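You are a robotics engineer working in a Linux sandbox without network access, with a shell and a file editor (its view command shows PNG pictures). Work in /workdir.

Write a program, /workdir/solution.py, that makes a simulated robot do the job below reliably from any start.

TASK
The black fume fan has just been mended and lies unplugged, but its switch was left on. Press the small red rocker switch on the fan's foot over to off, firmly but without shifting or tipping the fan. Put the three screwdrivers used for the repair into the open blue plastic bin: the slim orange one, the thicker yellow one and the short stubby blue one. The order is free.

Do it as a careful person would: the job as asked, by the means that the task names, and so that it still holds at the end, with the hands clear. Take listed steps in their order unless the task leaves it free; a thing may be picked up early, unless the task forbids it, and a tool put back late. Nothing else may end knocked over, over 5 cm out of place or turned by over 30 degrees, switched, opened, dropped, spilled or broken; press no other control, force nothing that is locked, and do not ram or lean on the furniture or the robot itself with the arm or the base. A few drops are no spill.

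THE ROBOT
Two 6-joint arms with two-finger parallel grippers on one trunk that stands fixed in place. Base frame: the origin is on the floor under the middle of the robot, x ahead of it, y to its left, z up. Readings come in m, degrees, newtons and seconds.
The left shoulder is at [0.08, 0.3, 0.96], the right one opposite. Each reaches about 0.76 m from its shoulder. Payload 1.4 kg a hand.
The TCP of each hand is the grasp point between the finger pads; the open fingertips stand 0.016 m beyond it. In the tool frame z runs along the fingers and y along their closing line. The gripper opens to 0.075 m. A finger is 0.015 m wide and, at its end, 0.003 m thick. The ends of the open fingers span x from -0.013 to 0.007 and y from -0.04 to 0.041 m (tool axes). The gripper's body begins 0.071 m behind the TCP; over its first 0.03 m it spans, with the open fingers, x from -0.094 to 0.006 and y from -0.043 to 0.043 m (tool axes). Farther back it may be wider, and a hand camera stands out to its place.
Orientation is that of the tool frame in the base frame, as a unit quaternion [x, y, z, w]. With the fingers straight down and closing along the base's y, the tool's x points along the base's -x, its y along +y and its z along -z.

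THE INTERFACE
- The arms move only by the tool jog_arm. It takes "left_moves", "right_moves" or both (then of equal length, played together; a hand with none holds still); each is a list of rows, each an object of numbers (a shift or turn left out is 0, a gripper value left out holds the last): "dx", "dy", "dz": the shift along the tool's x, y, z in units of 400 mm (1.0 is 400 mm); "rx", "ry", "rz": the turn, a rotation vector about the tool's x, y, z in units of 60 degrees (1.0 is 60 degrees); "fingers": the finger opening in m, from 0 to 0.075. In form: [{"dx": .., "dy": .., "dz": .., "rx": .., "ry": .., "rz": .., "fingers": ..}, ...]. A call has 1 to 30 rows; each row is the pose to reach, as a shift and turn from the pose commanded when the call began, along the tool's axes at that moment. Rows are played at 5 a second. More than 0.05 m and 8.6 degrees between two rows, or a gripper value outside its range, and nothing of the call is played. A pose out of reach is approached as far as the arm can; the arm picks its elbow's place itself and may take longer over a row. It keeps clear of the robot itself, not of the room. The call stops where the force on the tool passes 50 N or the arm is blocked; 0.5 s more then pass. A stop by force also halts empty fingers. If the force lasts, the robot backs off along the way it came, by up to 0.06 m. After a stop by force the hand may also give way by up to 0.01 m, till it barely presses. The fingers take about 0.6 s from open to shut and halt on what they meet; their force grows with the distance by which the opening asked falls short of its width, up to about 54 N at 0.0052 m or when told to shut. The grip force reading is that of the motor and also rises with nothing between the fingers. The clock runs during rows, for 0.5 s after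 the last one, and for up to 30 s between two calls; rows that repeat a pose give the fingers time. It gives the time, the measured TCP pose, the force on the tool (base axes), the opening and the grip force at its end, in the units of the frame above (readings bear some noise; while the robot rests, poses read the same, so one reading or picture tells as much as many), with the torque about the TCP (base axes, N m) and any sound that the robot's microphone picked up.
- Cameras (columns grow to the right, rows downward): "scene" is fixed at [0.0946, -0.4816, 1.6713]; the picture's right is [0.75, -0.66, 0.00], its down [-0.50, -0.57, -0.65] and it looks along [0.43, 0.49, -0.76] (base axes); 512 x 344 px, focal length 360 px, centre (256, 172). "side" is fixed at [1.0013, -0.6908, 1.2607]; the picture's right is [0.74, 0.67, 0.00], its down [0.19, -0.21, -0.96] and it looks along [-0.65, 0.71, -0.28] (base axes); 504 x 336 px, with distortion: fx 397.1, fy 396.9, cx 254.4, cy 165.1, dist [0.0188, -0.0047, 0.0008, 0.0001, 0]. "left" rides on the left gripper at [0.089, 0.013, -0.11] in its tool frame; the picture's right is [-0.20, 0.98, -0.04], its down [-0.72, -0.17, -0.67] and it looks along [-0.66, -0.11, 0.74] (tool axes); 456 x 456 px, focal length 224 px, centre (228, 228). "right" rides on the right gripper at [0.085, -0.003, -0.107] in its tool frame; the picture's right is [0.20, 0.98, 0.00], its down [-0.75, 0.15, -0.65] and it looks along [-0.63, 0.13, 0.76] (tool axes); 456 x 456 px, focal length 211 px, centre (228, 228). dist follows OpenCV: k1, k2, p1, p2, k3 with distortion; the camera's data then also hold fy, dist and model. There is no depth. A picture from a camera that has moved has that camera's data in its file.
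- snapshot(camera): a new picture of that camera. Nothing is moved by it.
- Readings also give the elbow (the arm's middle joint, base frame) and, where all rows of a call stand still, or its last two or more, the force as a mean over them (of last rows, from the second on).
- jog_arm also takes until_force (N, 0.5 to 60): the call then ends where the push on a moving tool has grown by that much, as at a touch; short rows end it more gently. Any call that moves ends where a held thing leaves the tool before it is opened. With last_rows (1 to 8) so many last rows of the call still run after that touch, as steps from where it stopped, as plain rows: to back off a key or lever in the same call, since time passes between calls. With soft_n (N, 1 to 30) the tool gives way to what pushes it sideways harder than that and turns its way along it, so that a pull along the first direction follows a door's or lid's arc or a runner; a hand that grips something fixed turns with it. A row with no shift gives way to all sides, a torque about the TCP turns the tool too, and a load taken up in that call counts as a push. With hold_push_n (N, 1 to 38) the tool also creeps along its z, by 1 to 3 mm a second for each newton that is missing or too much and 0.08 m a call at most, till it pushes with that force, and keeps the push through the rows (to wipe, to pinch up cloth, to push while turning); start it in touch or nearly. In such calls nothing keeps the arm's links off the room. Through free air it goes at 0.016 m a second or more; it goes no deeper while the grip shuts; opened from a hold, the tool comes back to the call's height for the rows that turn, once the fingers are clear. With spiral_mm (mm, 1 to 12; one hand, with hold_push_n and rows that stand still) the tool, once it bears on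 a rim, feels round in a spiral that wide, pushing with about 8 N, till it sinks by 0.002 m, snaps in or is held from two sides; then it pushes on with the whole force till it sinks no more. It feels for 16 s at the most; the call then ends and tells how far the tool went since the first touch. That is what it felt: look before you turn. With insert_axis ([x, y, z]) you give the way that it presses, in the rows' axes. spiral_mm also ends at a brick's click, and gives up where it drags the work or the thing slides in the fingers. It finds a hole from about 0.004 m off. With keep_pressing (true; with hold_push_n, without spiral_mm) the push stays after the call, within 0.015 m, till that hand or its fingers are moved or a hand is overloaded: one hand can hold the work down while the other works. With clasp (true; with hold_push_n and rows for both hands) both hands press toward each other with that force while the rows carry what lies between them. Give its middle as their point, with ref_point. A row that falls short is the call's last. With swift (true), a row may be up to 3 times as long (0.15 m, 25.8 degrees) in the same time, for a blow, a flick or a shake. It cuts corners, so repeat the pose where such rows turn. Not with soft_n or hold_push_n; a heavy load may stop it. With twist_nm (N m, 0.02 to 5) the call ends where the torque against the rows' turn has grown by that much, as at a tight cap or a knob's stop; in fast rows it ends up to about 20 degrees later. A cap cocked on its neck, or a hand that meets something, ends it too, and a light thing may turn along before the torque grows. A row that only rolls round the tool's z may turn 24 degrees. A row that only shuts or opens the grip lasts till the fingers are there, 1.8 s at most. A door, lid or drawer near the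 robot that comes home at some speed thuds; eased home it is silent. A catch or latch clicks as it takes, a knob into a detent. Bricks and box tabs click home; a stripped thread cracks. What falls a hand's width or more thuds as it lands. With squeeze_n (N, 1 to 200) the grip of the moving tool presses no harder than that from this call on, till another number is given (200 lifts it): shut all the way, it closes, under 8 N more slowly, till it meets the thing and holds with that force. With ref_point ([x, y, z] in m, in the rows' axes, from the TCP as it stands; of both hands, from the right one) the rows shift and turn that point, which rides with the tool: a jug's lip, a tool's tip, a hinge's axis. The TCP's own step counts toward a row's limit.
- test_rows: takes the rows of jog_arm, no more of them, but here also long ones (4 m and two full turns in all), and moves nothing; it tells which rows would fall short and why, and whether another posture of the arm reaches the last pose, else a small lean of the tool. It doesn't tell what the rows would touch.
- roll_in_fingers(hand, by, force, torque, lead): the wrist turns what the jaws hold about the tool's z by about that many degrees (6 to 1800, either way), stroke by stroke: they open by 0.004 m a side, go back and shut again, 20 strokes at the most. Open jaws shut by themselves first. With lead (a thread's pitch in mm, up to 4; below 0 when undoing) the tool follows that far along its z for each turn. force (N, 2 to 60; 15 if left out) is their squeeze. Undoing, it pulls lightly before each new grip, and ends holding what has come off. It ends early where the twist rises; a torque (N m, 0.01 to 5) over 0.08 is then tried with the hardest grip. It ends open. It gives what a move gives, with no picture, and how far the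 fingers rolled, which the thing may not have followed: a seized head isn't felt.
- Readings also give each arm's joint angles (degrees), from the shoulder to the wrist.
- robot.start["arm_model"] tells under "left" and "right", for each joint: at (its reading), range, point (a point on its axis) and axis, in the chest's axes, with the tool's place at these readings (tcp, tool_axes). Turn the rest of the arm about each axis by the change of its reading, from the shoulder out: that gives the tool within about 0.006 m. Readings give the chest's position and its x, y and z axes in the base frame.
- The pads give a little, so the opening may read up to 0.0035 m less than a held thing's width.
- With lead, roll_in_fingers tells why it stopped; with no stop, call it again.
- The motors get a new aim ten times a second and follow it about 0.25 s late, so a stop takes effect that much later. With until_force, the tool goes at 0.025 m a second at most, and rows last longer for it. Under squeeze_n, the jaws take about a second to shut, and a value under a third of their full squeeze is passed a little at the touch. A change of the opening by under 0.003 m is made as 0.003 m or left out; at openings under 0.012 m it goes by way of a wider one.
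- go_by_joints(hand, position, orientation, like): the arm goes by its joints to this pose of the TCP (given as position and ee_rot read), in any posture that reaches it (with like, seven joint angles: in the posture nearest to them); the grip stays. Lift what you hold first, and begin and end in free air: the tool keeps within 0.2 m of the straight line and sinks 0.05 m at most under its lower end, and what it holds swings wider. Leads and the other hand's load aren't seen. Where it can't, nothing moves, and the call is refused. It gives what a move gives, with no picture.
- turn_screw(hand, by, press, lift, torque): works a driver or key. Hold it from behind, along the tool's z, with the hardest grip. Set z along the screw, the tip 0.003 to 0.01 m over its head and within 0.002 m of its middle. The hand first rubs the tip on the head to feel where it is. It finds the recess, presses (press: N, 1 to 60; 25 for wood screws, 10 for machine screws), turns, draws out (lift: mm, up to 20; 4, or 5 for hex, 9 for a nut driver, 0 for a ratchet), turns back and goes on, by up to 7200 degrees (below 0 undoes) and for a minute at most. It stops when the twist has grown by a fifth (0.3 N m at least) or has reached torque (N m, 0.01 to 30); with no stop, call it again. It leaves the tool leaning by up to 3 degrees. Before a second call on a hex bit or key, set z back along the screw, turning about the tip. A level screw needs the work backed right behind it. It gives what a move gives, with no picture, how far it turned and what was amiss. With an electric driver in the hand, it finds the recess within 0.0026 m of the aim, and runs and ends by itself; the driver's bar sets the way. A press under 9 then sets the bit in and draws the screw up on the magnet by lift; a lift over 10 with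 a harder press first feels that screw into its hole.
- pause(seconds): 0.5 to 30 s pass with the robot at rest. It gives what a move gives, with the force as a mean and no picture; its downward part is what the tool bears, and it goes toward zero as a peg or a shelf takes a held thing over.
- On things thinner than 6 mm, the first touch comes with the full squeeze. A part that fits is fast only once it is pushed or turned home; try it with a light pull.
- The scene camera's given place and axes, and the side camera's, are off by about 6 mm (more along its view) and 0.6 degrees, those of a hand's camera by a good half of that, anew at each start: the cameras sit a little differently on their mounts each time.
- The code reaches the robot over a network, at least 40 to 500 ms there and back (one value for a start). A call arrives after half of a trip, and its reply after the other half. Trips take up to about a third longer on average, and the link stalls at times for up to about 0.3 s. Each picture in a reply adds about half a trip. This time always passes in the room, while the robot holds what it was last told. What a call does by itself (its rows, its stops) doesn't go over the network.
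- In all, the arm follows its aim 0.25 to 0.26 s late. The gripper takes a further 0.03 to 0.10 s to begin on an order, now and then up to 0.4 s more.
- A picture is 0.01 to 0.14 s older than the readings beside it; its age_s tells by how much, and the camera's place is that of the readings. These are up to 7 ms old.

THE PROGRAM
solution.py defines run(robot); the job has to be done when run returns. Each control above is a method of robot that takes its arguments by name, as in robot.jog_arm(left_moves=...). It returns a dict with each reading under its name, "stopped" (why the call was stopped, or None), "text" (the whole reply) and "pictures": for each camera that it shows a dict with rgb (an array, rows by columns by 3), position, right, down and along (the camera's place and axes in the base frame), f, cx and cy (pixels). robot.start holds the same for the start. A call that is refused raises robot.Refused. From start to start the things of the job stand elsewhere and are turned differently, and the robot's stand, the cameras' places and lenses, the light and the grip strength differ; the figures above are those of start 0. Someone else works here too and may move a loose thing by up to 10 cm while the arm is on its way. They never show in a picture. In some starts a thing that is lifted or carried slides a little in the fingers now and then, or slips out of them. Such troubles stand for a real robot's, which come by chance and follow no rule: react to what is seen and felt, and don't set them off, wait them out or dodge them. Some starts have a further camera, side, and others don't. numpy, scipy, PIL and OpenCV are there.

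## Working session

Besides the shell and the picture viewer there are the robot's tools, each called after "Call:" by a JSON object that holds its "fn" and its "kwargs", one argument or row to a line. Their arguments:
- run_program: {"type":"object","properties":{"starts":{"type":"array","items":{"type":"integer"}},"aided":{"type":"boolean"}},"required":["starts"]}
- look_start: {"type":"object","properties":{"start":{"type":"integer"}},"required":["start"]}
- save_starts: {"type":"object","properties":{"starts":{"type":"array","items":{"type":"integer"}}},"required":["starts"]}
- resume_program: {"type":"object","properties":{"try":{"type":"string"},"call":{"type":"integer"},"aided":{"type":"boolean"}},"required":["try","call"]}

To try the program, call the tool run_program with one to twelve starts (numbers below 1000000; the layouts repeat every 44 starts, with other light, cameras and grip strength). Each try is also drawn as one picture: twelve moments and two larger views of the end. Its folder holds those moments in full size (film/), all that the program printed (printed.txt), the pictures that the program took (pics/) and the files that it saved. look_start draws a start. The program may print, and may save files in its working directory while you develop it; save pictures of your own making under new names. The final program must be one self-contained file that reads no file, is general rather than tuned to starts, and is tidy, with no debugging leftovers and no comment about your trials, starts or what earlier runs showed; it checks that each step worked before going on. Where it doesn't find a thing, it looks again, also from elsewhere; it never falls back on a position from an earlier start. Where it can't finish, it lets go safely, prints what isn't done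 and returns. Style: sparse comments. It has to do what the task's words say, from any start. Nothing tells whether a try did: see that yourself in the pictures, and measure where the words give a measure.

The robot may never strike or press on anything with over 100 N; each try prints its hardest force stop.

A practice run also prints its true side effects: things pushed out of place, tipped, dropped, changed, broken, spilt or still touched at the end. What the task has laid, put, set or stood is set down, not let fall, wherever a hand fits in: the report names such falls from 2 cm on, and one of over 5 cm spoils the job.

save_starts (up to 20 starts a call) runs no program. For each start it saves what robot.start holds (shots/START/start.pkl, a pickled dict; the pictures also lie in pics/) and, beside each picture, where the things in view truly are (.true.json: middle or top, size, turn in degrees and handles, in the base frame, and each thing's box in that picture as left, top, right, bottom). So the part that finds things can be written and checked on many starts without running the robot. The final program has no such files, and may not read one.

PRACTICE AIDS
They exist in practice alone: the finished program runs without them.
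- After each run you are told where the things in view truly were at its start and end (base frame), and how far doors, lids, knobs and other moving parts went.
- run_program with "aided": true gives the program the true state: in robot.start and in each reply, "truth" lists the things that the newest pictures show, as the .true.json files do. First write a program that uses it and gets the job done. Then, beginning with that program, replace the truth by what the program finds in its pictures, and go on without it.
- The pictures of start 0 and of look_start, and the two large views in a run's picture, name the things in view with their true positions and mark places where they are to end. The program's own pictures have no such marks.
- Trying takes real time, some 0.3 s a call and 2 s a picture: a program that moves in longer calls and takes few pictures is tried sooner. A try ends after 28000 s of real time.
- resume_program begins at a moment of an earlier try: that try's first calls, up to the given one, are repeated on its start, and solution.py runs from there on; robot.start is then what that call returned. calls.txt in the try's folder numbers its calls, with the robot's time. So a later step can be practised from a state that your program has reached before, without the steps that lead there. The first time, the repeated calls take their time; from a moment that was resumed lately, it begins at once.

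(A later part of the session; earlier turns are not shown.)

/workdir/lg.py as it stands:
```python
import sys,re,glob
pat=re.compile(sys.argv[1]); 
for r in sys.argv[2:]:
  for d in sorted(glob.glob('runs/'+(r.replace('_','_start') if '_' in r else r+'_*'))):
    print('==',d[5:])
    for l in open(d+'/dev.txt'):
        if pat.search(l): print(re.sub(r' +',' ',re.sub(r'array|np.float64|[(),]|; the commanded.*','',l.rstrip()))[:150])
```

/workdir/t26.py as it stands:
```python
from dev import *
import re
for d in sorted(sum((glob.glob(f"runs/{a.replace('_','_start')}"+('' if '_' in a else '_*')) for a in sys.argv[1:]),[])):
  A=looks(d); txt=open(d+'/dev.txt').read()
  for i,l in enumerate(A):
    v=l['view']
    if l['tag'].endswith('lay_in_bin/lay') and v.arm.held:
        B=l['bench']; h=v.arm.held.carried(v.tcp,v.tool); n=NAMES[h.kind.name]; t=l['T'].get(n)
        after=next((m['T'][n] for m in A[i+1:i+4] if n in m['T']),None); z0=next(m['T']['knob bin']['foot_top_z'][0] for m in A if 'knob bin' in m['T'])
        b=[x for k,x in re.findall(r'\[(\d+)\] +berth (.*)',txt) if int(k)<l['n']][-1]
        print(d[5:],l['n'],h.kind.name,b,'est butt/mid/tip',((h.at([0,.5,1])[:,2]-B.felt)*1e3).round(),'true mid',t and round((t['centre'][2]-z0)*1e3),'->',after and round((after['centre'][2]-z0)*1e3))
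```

```bash
cd /workdir && cat src/g_robot.py src/f_plan.py
```

```text
# ---------------------------------------------------------------- the robot

PLAY = rad([0.2, 0.5, 0.45, 0.45, 0.35, 0.3])  # by which friction leaves each joint short of its aim
STIFFNESS = np.array([80, 80, 80, 10, 10, 10])  # N m a radian
FULL_SQUEEZE, LIGHT_SQUEEZE = 200, 7


class Arm:
    """Goal is the posture wanted; aim is the one commanded, which leads it by the joints' play."""

    def __init__(self, name, start):
        self.name, self.side = name, 1 if name == "left" else -1
        self.ideal = self.real = Kinematics(start["arm_model"][name], np.array(start["chest position"]))
        self.held = None
        self.read(start)
        self.aim = self.goal = self.joints
        view, (p, R) = View(start["pictures"][name]), self.ideal.pose(self.joints)
        self.eye, self.lens = (view.eye - p) @ R, R.T @ view.axes

    def read(self, reply):
        p, R = np.array(reply[f"{self.name}_position"]), Rot.from_quat(reply[f"{self.name}_ee_rot"]).as_matrix()
        self.joints = self.ideal.solve(p, R)[0]
        self.opening = reply[f"{self.name}_grip_width"]
        self.force = np.array(reply.get(f"{self.name}_mean force", reply[f"{self.name}_ft_force"]))  #DEV

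    def camera_pose(self, joints):
        p, R = self.real.pose(joints)
        return p + R @ self.eye, R @ self.lens

    def fingertip(self, joints):
        p, R = self.real.pose(joints)
        return p + R @ FINGERTIP

    def posture(self, x, y, z, heading, pitch, lean=0):
        """Joint angles for a pose that is given for the left arm and mirrored for the right."""
        frame = tool_frame(*rad([self.side * heading, pitch, self.side * lean]))
        return self.ideal.solve(np.array([x, self.side * y, z]), frame)[0]

    def line(self, p, R):
        """Joint waypoints along a straight line to a pose."""
        p0, R0 = self.real.pose(self.goal)
        shares = np.linspace(0, 1, 9)[1:, None]
        frames = R0 @ Rot.from_rotvec(shares * Rot.from_matrix(R0.T @ R).as_rotvec()).as_matrix()
        q, slack = self.real.solve_leaning(p0 + shares * (p - p0), frames)
        if slack.min() < -0.006:
            raise Failed("the arm does not reach that far")
        return q

    @property
    def lag(self):
        """How far the fingertip is from its goal."""
        return self.fingertip(self.joints) - self.fingertip(self.goal)


class Robot:
    def __init__(self, api):
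        self.api = api
        self.left, self.right = self.arms = [Arm(name, api.start) for name in ("left", "right")]
        self.fixed = {name: View(picture) for name, picture in api.start["pictures"].items()
                      if name not in ("left", "right")}
        self.clicks = 0

    def look(self, camera):
        view = View(self.api.snapshot(camera=camera)["pictures"][camera])
        if camera in self.fixed:
            view.eye, view.axes = self.fixed[camera].eye, self.fixed[camera].axes
            self.fixed[camera] = view
        for arm in sorted(self.arms, key=lambda arm: arm.name != camera):
            if arm.name == camera:
                view.ride(arm, arm.joints, arm.opening)
            else:
                view.hide(body_spheres(arm, arm.joints))
                view.hide(finger_spheres(*arm.real.pose(arm.joints), arm.opening))
        return view

    def send(self, aims, fingers=None, **options):
        """One jog_arm call that takes the arms through these postures; gives why it was cut short, if it was."""
        for arm, q in aims.items():
            (p0, R0), (p, R) = arm.ideal.pose(arm.aim), arm.ideal.pose(np.array(q))
            steps = np.c_[(p - p0) @ R0 / 0.4, Rot.from_matrix(R0.T @ R).as_rotvec(degrees=True) / 60]
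            if fingers is not None:
                steps = np.c_[steps, np.broadcast_to(fingers, len(q))]
            options[f"{arm.name}_moves"] = [dict(zip(("dx", "dy", "dz", "rx", "ry", "rz", "fingers"), row))
                                            for row in steps.tolist()]
        try:
            reply = self.api.jog_arm(**options)
        except self.api.Refused as refusal:
            raise Failed(f"a move was refused ({refusal})") from None
        self.clicks += "click" in str(reply.get("heard"))
        trouble = reply["stopped"] or next((key for key in reply if "out of reach" in key), None)
        for arm in self.arms:
            arm.read(reply)
            if arm in aims:
                arm.aim, arm.goal = (arm.joints, arm.joints) if trouble else (aims[arm][-1], arm.goal)
        for arm in self.arms:
            if arm.held and (arm.opening < 0.0015 or "left the tool" in str(reply["stopped"])):
                lost, arm.held = arm.held, None
                raise Failed(f"the {lost.kind.name} screwdriver slipped out of the fingers")
        if reply["stopped"]:
            raise Failed(reply["stopped"].split(";")[0])
        return trouble

    def move(self, ways, fingers=None, step=0.03):
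        """Take each arm through its joint waypoints, by about this step a row, and let it come to rest."""
        paths, goals = {}, {arm: np.atleast_2d(way)[-1] for arm, way in ways.items()}
        for arm, way in ways.items():
            if np.abs(arm.aim - arm.goal).max() > rad(1.6):
                self.push(arm, np.zeros(3))
            corners = np.vstack([arm.goal, way])
            q = np.concatenate(np.linspace(corners[:-1], corners[1:], 25, axis=1))
            p, R = arm.ideal.pose(q)
            turns = Rot.from_matrix(R[:-1].transpose(0, 2, 1) @ R[1:]).magnitude()
            rows = np.r_[0, np.cumsum(np.maximum(norm(np.diff(p, axis=0)) / step, turns / rad(5.5)) + 1e-9)]
            paths[arm] = interp1d(rows / rows[-1], q, axis=0), rows[-1]
        count = 2 + int(max(length for _, length in paths.values()))
        aims = {}
        for arm, (path, _) in paths.items():
            q = path(np.linspace(0, 1, count))
            before = np.vstack([[arm.joints] * 3, q])[:count]
            aims[arm] = q + PLAY * np.clip((q - before) / rad(0.2), -1, 1)
        for part in np.array_split(np.minimum(np.arange(count + 2), count - 1), (count + 31) // 30):
            trouble = self.send({arm: q[part] for arm, q in aims.items()}, fingers)
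            if trouble and max(norm(arm.fingertip(arm.joints) - arm.fingertip(goals[arm])) for arm in ways) > 0.015:
                raise Failed(trouble)
        for arm in ways:
            arm.goal = goals[arm]

    def slide(self, arm, p, R, fingers=None, step=0.015):
        self.move({arm: arm.line(p, R)}, fingers, step)

    def settle(self, arm, within=0.0025):
        """In free air, nudge the joints till the arm stands at its goal."""
        for _ in range(3):
            if within < norm(arm.lag) < 0.02:
                way = np.clip((arm.goal - arm.joints) / rad(0.2), -1, 1)
                self.send({arm: [arm.goal + way * np.clip(way * (arm.aim - arm.joints), 0.8 * PLAY, 3 * PLAY)] * 2})

    def lower(self, arm, p, R):
        """Go down to a pose step by step, no farther than a touch; gives the distance by which it falls short."""
        start = arm.real.pose(arm.goal)[0]
        for stop in np.linspace(start, p, 2 + int(norm(p - start) / 0.02))[1:]:
            self.slide(arm, stop, R, step=0.008)
            missing = arm.real.pose(arm.joints)[0] - p
            dev('    lower', round(missing[2] * 1e3), arm.lag * 1e3)  #DEV
            if arm.lag[2] > 0.011:
                self.slide(arm, p + (missing[2] - 0.002) * UP, R)
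                break
        return missing[2]

    def push(self, arm, force):
        """Bear on what the fingertip touches with this force, by the give of the joints."""
        levers = (arm.fingertip(arm.goal + 1e-4 * np.eye(6)) - arm.fingertip(arm.goal)) / 1e-4
        aim = arm.goal + levers @ force / STIFFNESS
        rows = 3 + int(np.abs(aim - arm.aim).sum() / rad(6))
        self.send({arm: [*np.linspace(arm.aim, aim, rows + 1)[1:], aim]})

    def grip(self, arm, opening, squeeze=FULL_SQUEEZE):
        self.send({arm: [arm.aim] * 4}, opening, squeeze_n=squeeze)


# ---------------------------------------------------------------- planning

FINGERTIP = np.array([0.003, 0, 0.016])
FINGER = wire([(0.007, 0.003, 0.016), (-0.001, 0.003, 0.016), (-0.028, 0.008, -0.013), (-0.062, 0.022, -0.048),
               (0.007, 0.022, -0.048), (0.007, 0.008, -0.013)])
PLATE = np.vstack([wire(grid((-0.094, 0.006), (-0.044, 0.044), [-0.068])[[0, 1, 3, 2]]),
                   grid((-0.094, 0.006), (-0.044, 0, 0.044), [-0.088])])
HOVER, BIN_HOVER = 0.08, 0.145


def finger_spheres(p, R, opening):
    finger = FINGER + (0, opening / 2, 0)
    return carried(p, R, np.vstack([finger, finger * (1, -1, 1)])), np.zeros(2 * len(finger))


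def body_spheres(arm, q):
    """The gripper's body, the camera on its stalk and the arm's links."""
    elbow, wrist, p, R = arm.real.chain(q)
    motor = grid([-0.044], [0], (-0.11, -0.135, -0.166))
    stalk = np.linspace((0.015, 0, -0.11), arm.eye, 5)
    links = [wrist + share * (elbow - wrist) for share in (0, 0.2, 0.4, 0.6, 0.8, 1)]
    return joined([(carried(p, R, PLATE), np.zeros(len(PLATE))), (carried(p, R, motor), [0.034, 0.034, 0.04]),
                   (carried(p, R, stalk), [0.009] * 4 + [0.013]), (np.stack(links, -2), [0.04] * 6)])


def load_spheres(arm, q, opening):
    """The fingers and what they hold."""
    p, R = arm.real.pose(q)
    return joined([finger_spheres(p, R, opening)] + ([arm.held.carried(p, R).spheres()] if arm.held else []))


def arm_room(bench, arm, q, opening, lying=None, in_bin=False):
    """The least gap between the arm and what it must not touch."""
    body = body_spheres(arm, q)
    whole = joined([body, finger_spheres(*arm.real.pose(q), opening)])
    room = np.minimum(bench.room(whole, in_bin), (body[0][..., 2] - body[1]).min(-1) - bench.felt)
    return room if lying is None else np.minimum(room, sphere_gap(whole, lying) + 0.005)


def reach_cost(slack):
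    return short(slack, 0.012, 0.012) + short(slack, 0.003, 0.0005)


def room_cost(room):
    return short(room, 0.022, 0.008) + short(room, 0.008, 0.001)


def jaw_width(kind):
    return 2 * kind.radius + 0.026


@dataclass
class Grasp:
    arm: object
    share: float
    pivot: float
    roll: float
    twist: float

    RANGES = (0.05, 0.97), rad([-35, 62]), rad([-35, 35]), rad([-45, 225])

    def pose(self, bench, driver):
        """The TCP pose with the lower fingertip on the bench."""
        R = tool_frame(bearing(driver.axis) + self.twist, self.pivot, self.roll)
        p = driver.butt + driver.axis * np.asarray(self.share * driver.length)[..., None] - 0.002 * R[..., 0]
        lowest = finger_spheres(p, R, 2 * driver.kind.radius)[0][..., 2].min(-1)
        return p + R[..., 2] * ((bench.felt - lowest) / R[..., 2, 2])[..., None], R

    def hover(self, bench, driver, distance=HOVER):
        p, R = self.pose(bench, driver)
        return p + distance * unit(UP - R[..., 2]), R

    def cost(self, bench, driver):
        kind, arm = driver.kind, self.arm
        q, slack = arm.real.solve(*self.pose(bench, driver))
        above, slack_above = arm.real.solve_leaning(*self.hover(bench, driver))
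        others = bench.others(kind, driver.handle.reshape(-1, 3).mean(0))
        room = arm_room(bench, arm, np.stack([q, above]), jaw_width(kind), others).min(0)
        off_grip = short(self.share, kind.grip[0], 0.03) + np.minimum(short(kind.grip[1], self.share, 0.04), 10)
        off_grip += 10 * (np.abs(self.share - kind.collar) * kind.length < 0.015)
        off_grip += short(kind.radius, (2 * kind.radius + 0.008) * np.abs(np.sin(self.roll)), 0.001)
        return (reach_cost(np.minimum(slack, slack_above)) + room_cost(room) + off_grip + (self.pivot / rad(35)) ** 2
                + (self.roll / rad(11)) ** 2 + (np.tan(self.twist) / rad(14)) ** 2)


def laying_pose(held, middle, yaw, dip, roll):
    """The TCP pose that gives a held screwdriver this middle and direction."""
    up = unit(held.axis * held.axis[..., 2:] - UP)
    R = turn(2, yaw) @ turn(1, dip) @ turn(0, roll) @ np.stack([held.axis, np.cross(up, held.axis), up], -2)
    return middle - np.einsum("...ij,...j->...i", R, held.at([0.5])[..., 0, :]), R


def lowered(held, p, R, floor, heap=None):
    """The same pose at the height where the screwdriver or a finger meets the floor or what lies on it."""
    centres, radii = joined([held.carried(p, R).spheres(), finger_spheres(p, R, 2 * held.kind.radius + 0.006)])
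    rise = floor + (radii - centres[..., 2]).max(-1)
    if heap is not None:
        overlap = (radii[:, None] + heap[1]) ** 2 - ((centres[..., None, :2] - heap[0][:, :2]) ** 2).sum(-1)
        tops = np.where(overlap > 0, heap[0][:, 2] + np.sqrt(np.abs(overlap)), 0).max(-1, initial=0)
        rise = np.maximum(rise, (tops - centres[..., 2]).max(-1))
    return p + UP * rise[..., None], R


def release_width(kind):
    return 2 * kind.radius + 0.01


@dataclass
class Berth:
    """A place in the bin."""
    arm: object
    along: float
    across: float
    yaw: float
    dip: float
    roll: float
    drop: float

    RANGES = (-1, 1), (-1, 1), rad([-135, 225]), rad([-25, 25]), rad([-40, 40]), (-0.02, 0.03)

    def pose(self, bench, held):
        extent = np.abs(level(self.yaw)[..., :2]) * (held.length / 2 - held.kind.radius) + held.kind.radius
        play = np.maximum(bench.bin.size[:2] / 2 - bench.wall - extent, 0) / bench.bin.size[:2]
        middle = bench.bin.point(vector(self.along * play[..., 0], self.across * play[..., 1], 0))
        p, R = laying_pose(held, middle, bench.bin.yaw + self.yaw, self.dip, self.roll)
        centres, radii = joined(bench.content())
        return lowered(held, p, R, bench.felt + BIN_FLOOR + np.maximum(self.drop, 0), (centres - 0.005 * UP, radii + 0.005))

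    def cost(self, bench, held):
        arm, kind = self.arm, held.kind
        p, R = self.pose(bench, held)
        laid = held.carried(p, R)
        centres, radii = laid.spheres()
        inside = (bench.bin_inside(centres) - radii).min(-1)
        q, slack = arm.real.solve(p, R)
        above, slack_above = arm.real.solve_leaning(np.stack([p + 0.05 * UP, p + BIN_HOVER * UP]), np.stack([R] * 2))
        room = arm_room(bench, arm, np.stack([q, above[0]]), release_width(kind), in_bin=True).min(0)
        room = np.minimum(room, sphere_gap(body_spheres(arm, q), joined(bench.content())))
        fall = laid.at([0.25, 0.5])[..., 2].max(-1) - kind.radius - bench.felt - BIN_FLOOR
        to_knobs = norm(centres[..., None, :2] - bench.content()[0][0][:, :2]).min(-1, initial=1) - KNOB_RADIUS - radii
        on_knobs = (ramp(to_knobs, 0.006, -0.008) * (radii / 0.008) ** 2).sum(-1)
        aside = np.abs(bench.bin.local(laid.handle)[..., 1]) / 0.045
        return (reach_cost(np.minimum(slack, slack_above.min(0))) + room_cost(room) + room_cost(inside + 0.009)
                + (fall / 0.012) ** 2 + on_knobs + (2 - len(bench.stowed)) * np.maximum(1 - aside, 0)
                + (self.roll / rad(40)) ** 2 + (self.dip / rad(25)) ** 2 + short(0.008, self.drop, 0.007))


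@dataclass
class Spot:
    """A place on the bench at which a screwdriver is taken anew."""
    arm: object
    x: float
    y: float
    yaw: float
    roll: float

    RANGES = (0.38, 0.68), (-0.25, 0.15), rad([-180, 200]), rad([-35, 35])

    def pose(self, bench, held):
        return lowered(held, *laying_pose(held, vector(self.x, self.y, 0), self.yaw, rad(2), self.roll), bench.felt)

    def cost(self, bench, held, next_grasp):
        arm, kind = self.arm, held.kind
        p, R = self.pose(bench, held)
        laid = held.carried(p, R)
        spheres, others = laid.spheres(), bench.others(kind, p.mean(0))
        q, slack = arm.real.solve_leaning(np.stack([p, p + 0.06 * UP]), np.stack([R] * 2))
        room = arm_room(bench, arm, q, jaw_width(kind), others).min(0)
        bare, edge = (on_map(CELL * ndimage.distance_transform_edt(area), spheres[0]) - spheres[1]
                      for area in (bench.bare, bench.extent))
        free = np.min([bare.min(-1), sphere_gap(spheres, others), bench.room(spheres)], 0)
        return (reach_cost(slack.min(0)) + room_cost(room - 0.01) + room_cost(free - 0.01) + (self.roll / rad(11)) ** 2
                + short(edge[..., :7].min(-1), 0.06, 0.012) + next_grasp.cost(bench, laid))


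def plan_berth(bench, arm, held, seed=None):
    x, cost = search(lambda *x: Berth(arm, *x).cost(bench, held), Berth.RANGES, 1200, seed=seed)
    return Berth(arm, *x), cost


def plan_spot(bench, arm, held, next_grasp):
    x, cost = search(lambda *x: Spot(arm, *x).cost(bench, held, next_grasp), Spot.RANGES)
    return Spot(arm, *x), cost


def plan_grasp(bench, arm, driver):
    """The best grasp by this arm, whatever follows it."""
    x, cost = search(lambda *x: Grasp(arm, *x).cost(bench, driver), Grasp.RANGES)
    return Grasp(arm, *x), cost


def adjust_grasp(bench, grasp, driver):
    """The nearest good grasp once the screwdriver's place is better known."""
    planned = np.array([grasp.share, grasp.pivot, grasp.roll, grasp.twist])
    leeway = np.r_[0.03, rad([8, 8, 8])]

    def cost(*x):
        return Grasp(grasp.arm, *x).cost(bench, driver) + 4 * (((vector(*x) - planned) / leeway) ** 2).sum(-1)

    x, least = search(cost, np.c_[planned - leeway, planned + leeway], 150)
    return Grasp(grasp.arm, *x), least


def plan_stowing(bench, arm, driver, in_place=True):
    """The grasp that serves best to lay a screwdriver into the bin: where it lies, or if it could lie anywhere."""
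    def cost(*x):
        grasp = Grasp(arm, *x[:4])
        held = driver.relative(*grasp.pose(bench, driver))
        taking = grasp.cost(bench, driver) if in_place else (grasp.pivot / rad(35)) ** 2
        return taking + Berth(arm, *x[4:]).cost(bench, held)

    rolls, plans = rad([-18, 18]) if in_place else (0, 0), []
    for twist, yaw in product((0, np.pi), rad([0, 180] + [-90, 90] * (driver.kind.length < bench.bin.size[1]).item())):
        ranges = [driver.kind.grip, rad([-25, 45]), rolls, (twist, twist), *Berth.RANGES]
        ranges[6] = yaw + rad([-45, 45])
        plans.append(search(cost, ranges, 250, 10))
    x, least = min(plans, key=itemgetter(1))
    return Grasp(arm, *x[:4]), least, x[4:]


def pressing_pose(point, R):
    return point - R @ FINGERTIP, R


def plan_press(bench, arm):
    """The turn of the hand for the switch: leant away from the grille, with the camera looking along it."""
    def frame(heading, pitch, lean):
        return tool_frame(bench.fan.yaw + heading, pitch, -np.sign(heading) * lean)

    def cost(heading, pitch, lean):
        q, slack = arm.real.solve(*pressing_pose(bench.switch + 0.008 * level(bench.fan.yaw), frame(heading, pitch, lean)))
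        body = body_spheres(arm, q)
        room = np.minimum(bench.room(body), sphere_gap(body, bench.others(None, bench.switch)))
        return (reach_cost(slack - 0.008) + room_cost(room) + (heading > 0) + (pitch / rad(15)) ** 2
                + (np.cos(heading) / rad(8)) ** 2 + ((lean - rad(35)) / rad(8)) ** 2)

    x, least = search(cost, rad([(-110, 110), (-15, 25), (30, 55)]))
    return frame(*x), least


def plan_look(bench, arm, side):
    """A posture from which the hand camera sees the bin's floor, looking to the left (1) or the right (-1)."""
    points = bench.bin.point(grid((-0.42, 0, 0.42), (-0.4, 0.4), [0.1]))
    fingertip = (0.016 * UP - arm.eye) @ arm.lens

    def posture(dx, dy, z, heading, pitch, lean):
        outward = bearing(bench.bin.foot - arm.real.base)
        return arm.real.solve(bench.bin.foot + vector(dx, dy, z), tool_frame(outward + side * heading, pitch, -side * lean))

    def cost(*x):
        q, slack = posture(*x)
        eye, axes = arm.camera_pose(q)
        seen = (points - eye[:, None]) @ axes
        u, v = np.moveaxis(seen[..., :2] / np.maximum(seen[..., 2:], 0.01), -1, 0)
        hand = (fingertip[1] + 0.8 * np.abs(u * fingertip[2] - fingertip[0])) / fingertip[2]
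        unseen = ramp(np.max([np.abs(u) - 0.95, -v - 0.95, v - hand], 0), -0.1, 0.4)
        unseen += ramp(bench.bin_sight(eye[:, None], points), 0.01, -0.04)
        room = np.minimum(arm_room(bench, arm, q, 0), bench.room(load_spheres(arm, q, 0)))
        return 20 * unseen.mean(-1) + reach_cost(slack - 0.005) + room_cost(room - 0.025)

    ranges = (-0.2, 0.1), (-0.2, 0.2), (0.16, 0.3), rad([20, 115]), rad([-35, 25]), rad([-10, 45])
    return posture(*search(cost, ranges, 300)[0])[0]


def plan_way(bench, arm, goal, opening):
    """Joint waypoints to a goal, over what stands between, by raising the arm at the shoulder."""
    raises = grid(*[rad([0, 4, 8, 13, 19, 26, 34, 44])] * 2)[:, :, None] * np.eye(6)[1]
    ways = np.stack([arm.goal + 0 * raises[:, 0], arm.goal - raises[:, 0], goal - raises[:, 1], goal + 0 * raises[:, 0]], 1)
    q = np.concatenate([np.linspace(ways[:, k], ways[:, k + 1], count, axis=1) for k, count in enumerate((10, 30, 10))], 1)
    low = load_spheres(arm, q, opening)
    room = np.min([arm_room(bench, arm, q, opening, bench.others(None, arm.fingertip(goal))), bench.room(low),
                   (low[0][..., 2] - low[1]).min(-1) - bench.height - 0.01], 0)
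    cost = short(room, 0.04, 0.01).mean(1) + short(room.min(1), 0.03, 0.005) + 2 * raises.sum((1, 2))
    cost += short(q[..., 1].min(1), rad(-35), rad(5))
    best = cost.argmin()
    if room[best].min() < min(room[best, 0], room[best, -1], 0.012) - 0.008:
        raise Failed("there is no clear way for the arm")
    return ways[best, 1:]
```

```bash
cd /workdir && OMP_NUM_THREADS=1 python t26.py 022; python lg.py '.' 022_12 | cut -c1-170 | grep -v touch | sed -n 1,140p
```

```text
022_start10 83 stubby 22.2 -0.8 0.5 (-15, 8, 17) -17 est butt/mid/tip [29. 24. 18.] true mid 28 -> 19
022_start10 151 yellow 29.3 -0.1 0.9 (174, -7, -30) -8 est butt/mid/tip [32. 41. 51.] true mid 42 -> 21
022_start10 194 orange 16.7 -0.6 0.4 (-15, 16, 14) 1 est butt/mid/tip [60. 40. 21.] true mid 35 -> 24
022_start11 76 stubby 3.8 -0.7 0.3 (3, 23, 12) 0 est butt/mid/tip [44. 28. 11.] true mid 28 -> 17
022_start11 114 yellow 12.0 0.3 -0.4 (1, 10, -9) 1 est butt/mid/tip [45. 31. 17.] true mid 26 -> 26
022_start11 189 orange 8.4 0.2 0.6 (172, 0, -16) -12 est butt/mid/tip [35. 35. 35.] true mid 31 -> 17
022_start12 129 stubby 2.3 -0.6 -0.4 (5, 0, -14) -6 est butt/mid/tip [23. 23. 23.] true mid 28 -> 20
022_start12 246 yellow 11.4 0.1 -0.4 (178, -7, 13) -12 est butt/mid/tip [23. 33. 44.] true mid 41 -> 28
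022_start12 331 orange 9.6 0.5 -0.3 (178, 0, 12) -11 est butt/mid/tip [44. 44. 45.] true mid 45 -> 43
022_start13 99 stubby 4.0 -0.7 -0.2 (5, 2, -6) -3 est butt/mid/tip [33. 32. 30.] true mid 33 -> 19
022_start13 171 yellow 12.0 0.0 0.5 (-5, 4, 16) -10 est butt/mid/tip [42. 37. 32.] true mid 39 -> 18
022_start13 210 orange 8.9 0.4 -0.3 (182, -11, 8) 9 est butt/mid/tip [26. 40. 54.] true mid 41 -> 11
022_start55 75 stubby 3.1 -0.7 0.3 (3, 20, 13) -15 est butt/mid/tip [41. 26. 10.] true mid 26 -> 17
022_start55 142 yellow 13.0 -0.4 0.2 (38, 9, -6) -18 est butt/mid/tip [52. 40. 27.] true mid 37 -> 17
022_start55 241 orange 10.5 0.2 0.5 (169, -5, -9) -15 est butt/mid/tip [36. 42. 49.] true mid 41 -> 17
022_start6 180 stubby 3.7 -0.7 0.3 (2, 14, 12) -14 est butt/mid/tip [36. 26. 15.] true mid 25 -> 17
022_start6 245 yellow 9.9 0.7 -0.4 (175, 0, 12) -2 est butt/mid/tip [30. 29. 28.] true mid 30 -> 17
022_start6 283 orange 8.0 0.4 0.7 (171, 0, -13) -17 est butt/mid/tip [30. 30. 30.] true mid 28 -> 22
022_start7 80 stubby 3.6 -0.6 -0.4 (8, 16, -13) 0 est butt/mid/tip [34. 23. 12.] true mid 26 -> 21
022_start7 143 yellow 7.1 -0.4 0.5 (-17, 2, 13) -1 est butt/mid/tip [28. 27. 26.] true mid 29 -> 16
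022_start7 177 orange 6.2 0.6 -0.2 (172, 3, 11) -14 est butt/mid/tip [34. 30. 26.] true mid 28 -> 9
022_start8 78 stubby 5.4 0.9 -0.1 (180, 1, -1) -3 est butt/mid/tip [30. 29. 28.] true mid 33 -> 21
022_start8 140 yellow 6.5 0.1 0.3 (-1, -4, 13) 8 est butt/mid/tip [26. 33. 39.] true mid 35 -> 18
022_start8 205 orange 10.6 0.1 0.3 (-4, 3, 10) -20 est butt/mid/tip [50. 46. 42.] true mid 44 -> 32
== 022_start12
[19] seen stubby 0.77 [487. 128.] 34
[19] seen yellow 0.73 [626. 16.] 2
[19] seen orange 0.69 [673. 118.] 24
[19] press left 0.0 35
[22] rocker 17 [17.4 9.6 3. ] 12.0 [0.643 0.27 0.964]
[29] !! heard click
[31] tip [ 2.7 -0.4 -0. ] miss [ 2. -1.4 0. ] h 31.0 -12.0 [0.643 0.27 0.964]
[34] clicked True -10 -12.0 [0.643 0.27 0.964]
[40] bin [-7.6 -0.1] 2 1.0
[40] knobs 12
[40] areas [0 0 0]
[40] stubby direct 18.1 0.24 36 6 0 ideal 2.5 -12 0 easy left 0.0 0.25 0 0 0
[43] aim 0.94 [-3.4 0.1 0. ] -2 90
[45] lower 1 [-1. 1.2 -9.2]
[46] lower 5 [0.5 0.4 4.9]
[47] aim 0.93 [-1.3 -0.1 0.5] -1 90
[51] rise 1.1 4.1
[52] aim 0.79 [-1.3 -0.5 2.4] 0 90
[52] miss [1.4 0.2 0. ]
[54] grip 33.1 of 32.9 [-0.8 1.3 4.9]
[56] spot 1.1 0.50 0.00 -85 -4
[58] lower 30 [-1.2 -0.2 -8.6]
[59] lower 7 [ -2.2 1.6 -12.1]
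[60] lower 6 [-1.8 1.7 6.4]
[60] down 6 [-1.8 1.7 6.4] 33.1
[64] stubby direct 3.1 0.28 -22 4 0 ideal 3.0 -25 0 easy left 0.1 0.22 -6 0 176
[68] aim 0.87 [ 2. -7.8 0. ] -5 94
[70] lower 5 [-1. 0.3 -4.2]
[71] lower 4 [0.3 1.7 4.3]
[72] aim 0.83 [-0.9 2. 5.3] 1 94
[76] rise 6.5 9.5
[77] aim 0.64 [-0.7 0.1 7.6] 1 94
[77] miss [-0.2 2.3 0.3]
[79] grip 33.5 of 32.2 [0.1 0.4 4.8]
[81] !! stopped stopped in row 9 right hand: the held thing left the tool
[81] FAILED the stubby screwdriver slipped out of the fingers
[93] FAN MOVED [ 7.4 11.6 -6.3]
[93] seen stubby 0.7 [496. 12.] -86
[93] seen yellow 0.7 [626. 17.] 4
[93] seen orange 0.66 [672. 119.] 23
[93] stubby direct 2.8 0.25 -20 2 0 ideal 2.7 -3 0 easy right 0.1 0.28 -9 1 2
[95] aim 0.9 [-2.2 -1. 0. ] 4 94
[97] lower 9 [ 1. -1. -0.4]
[98] lower -3 [ 0.5 -1.9 -3. ]
[99] aim 0.89 [1.2 0.7 5.4] 1 94
[104] rise 6.5 9.5
[105] aim 0.7 [0. 1.1 6.2] 0 94
[105] miss [1.6 0.9 0.1]
[107] grip 33.5 of 32.8 [-0.1 0.2 4.4]
[109] berth 2.3 -0.7 -0.3 4 1 -11 -0
[112] bin 0.86 hold 31.6 1.0
[117] bin [-0.1 0.2] 0 0.98
[117] areas [200 0 0]
[117] berth 2.3 -0.6 -0.4 5 0 -14 -6
[120] bin 0.86 hold 31.6 1.0
[121] lower 127 [-1.4 0.3 -0.4]
[122] lower 103 [-0.7 0.2 -5.6]
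[123] lower 83 [-1.4 -0.3 -7.5]
[124] lower 66 [-1.6 0.1 -6.5]
[125] lower 48 [-1.7 0.1 -6.8]
[126] lower 30 [-1. -0.4 -6.3]
[127] lower 13 [-2.1 0.3 -5.2]
[128] lower -2 [-1.9 0.3 -2.5]
[128] down -2 [-1.9 0.3 -2.5] 31.6
[137] bin [ 1.8 -9. ] 0 0.98
[137] areas [804 0 0]
[137] yellow direct 19.3 0.23 41 14 0 ideal 9.9 28 180 easy left 1.6 0.15 43 -3 -2
[140] aim 0.86 [-0. 0.5 0. ] -1 149
[142] lower 9 [-3.2 2. 0.8]
[143] lower 2 [1.3 3. 1.9]
[144] aim 0.93 [0.2 2. 4.2] -1 149
[151] rise 1.0 4.0
[152] aim 0.94 [-1.4 -0.9 1.9] 0 149
[152] miss [2.4 1.2 0.2]
[154] grip 26.5 of 26.0 [0.9 0.8 4.9]
[156] !! stopped stopped in row 9 left hand: the held thing left the tool
[156] FAILED the yellow screwdriver slipped out of the fingers
[168] seen yellow 0.73 [604. 23.] 6
[168] seen orange 0.66 [673. 120.] 21
[168] yellow direct 16.3 0.16 36 13 0 ideal 10.1 9 0 easy left 1.3 0.15 39 -2 -2
[173] aim 0.87 [6.8 2.4 0. ] 0 166
[175] lower 14 [ 1.2 -3.1 5.3]
[176] lower 3 [-0.3 -0.8 2.7]
[177] aim 0.83 [-5.5 0.6 3.2] 0 166
[184] rise 0.6 3.6
[185] aim 0.87 [-2.4 -1.9 -0.5] -1 166
[185] miss [2.6 1.2 0.2]
[187] grip 29.3 of 26.0 [ 0.9 -0.3 5.2]
[189] spot 16.9 0.54 -0.09 11 -15
[193] lower 31 [-3.5 1.7 -8.2]
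[194] lower 14 [-2.6 0.3 -5.9]
[195] lower 5 [ 4.8 -5.2 5.2]
[195] down 5 [ 4.8 -5.2 5.2] 28.9
[197] !! left hand out of reach approached as far as the arm can row 1 row 1: the arm can't take that pose from this posture; short by 0.0 m and 3.0 d
[199] yellow direct 14.1 0.17 8 -6 0 ideal 10.1 -22 0 easy right 1.2 0.15 10 -10 -2
[203] aim 0.69 [ 5.6 -11.9 0. ] -19 173
[205] lower 11 [5. 3.2 1.5]
[206] lower -7 [ 2.3 1.1 -6.9]
[207] aim 0.76 [-2.5 -2.2 6.3] -3 173
[213] rise 3.0 6.0
[214] aim 0.77 [-3.8 1.4 5.2] -1 173
[214] miss [7.3 1. 2.6]
[221] rise -0.6 5.4
[222] aim 0.75 [-1.3 1.5 4.5] -1 173
[222] miss [6.4 2.5 2.7]
[229] rise 0.4 5.8
[230] aim 0.75 [-1.7 -0.6 6.4] 0 173
[230] miss [4.2 2.6 2.7]
[232] grip 26.5 of 26.0 [3.4 2.1 6.4]
[234] berth 11.4 0.1 -0.4 178 -7 13 -12
[237] bin 0.99 hold 23.0 0.86
[238] lower 127 [ 0.1 1.3 -0.1]
[239] lower 105 [ 1.6 2.5 -3.6]
[240] lower 88 [ 2.1 1.1 -2.2]
[241] lower 71 [ 3.6 3.1 -1.8]
[242] lower 56 [1.8 2.8 2. ]
[243] lower 40 [2.3 2.7 3.5]
[244] lower 14 [ 2.7 3.3 -4.1]
[245] lower -4 [ 0.9 3.3 -4.3]
[245] down -4 [ 0.9 3.3 -4.3] 23.0
[255] bin [-0.9 10. ] 0 1.0
[255] areas [1228 1736 0]
[255] orange direct 11715.9 0.15 45 18 0 ideal 11.4 3 0 easy left 1.9 0.15 46 -4 -3
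[260] aim 0.75 [-3.5 -1.4 0. ] 3 148
[262] lower -4 [-10.7 11. -12.6]
[263] lower -11 [ -9.2 9.3 -11.1]
[264] aim 0.66 [ 1.9 2.3 -0.8] -1 148
[271] rise -1.1 1.9
[272] aim 0.88 [-0.9 -0.7 2.1] -8 148
[272] miss [-4.9 5.6 0.4]
[279] rise 0.1 2.0
[280] aim 0.77 [ 2.3 -4.1 -0.7] -8 148
[280] miss [-7.4 7.3 0.3]
[287] rise -0.1 1.9
[288] aim 0.75 [-1.1 -2.5 -0.7] -7 148
[288] miss [-4.7 8. 0.2]
[290] grip 20.3 of 18.8 [-3. 7.2 5.6]
[292] spot 6.5 0.48 -0.05 -83 -2
[294] lower 24 [ -8.5 11.4 -15. ]
```

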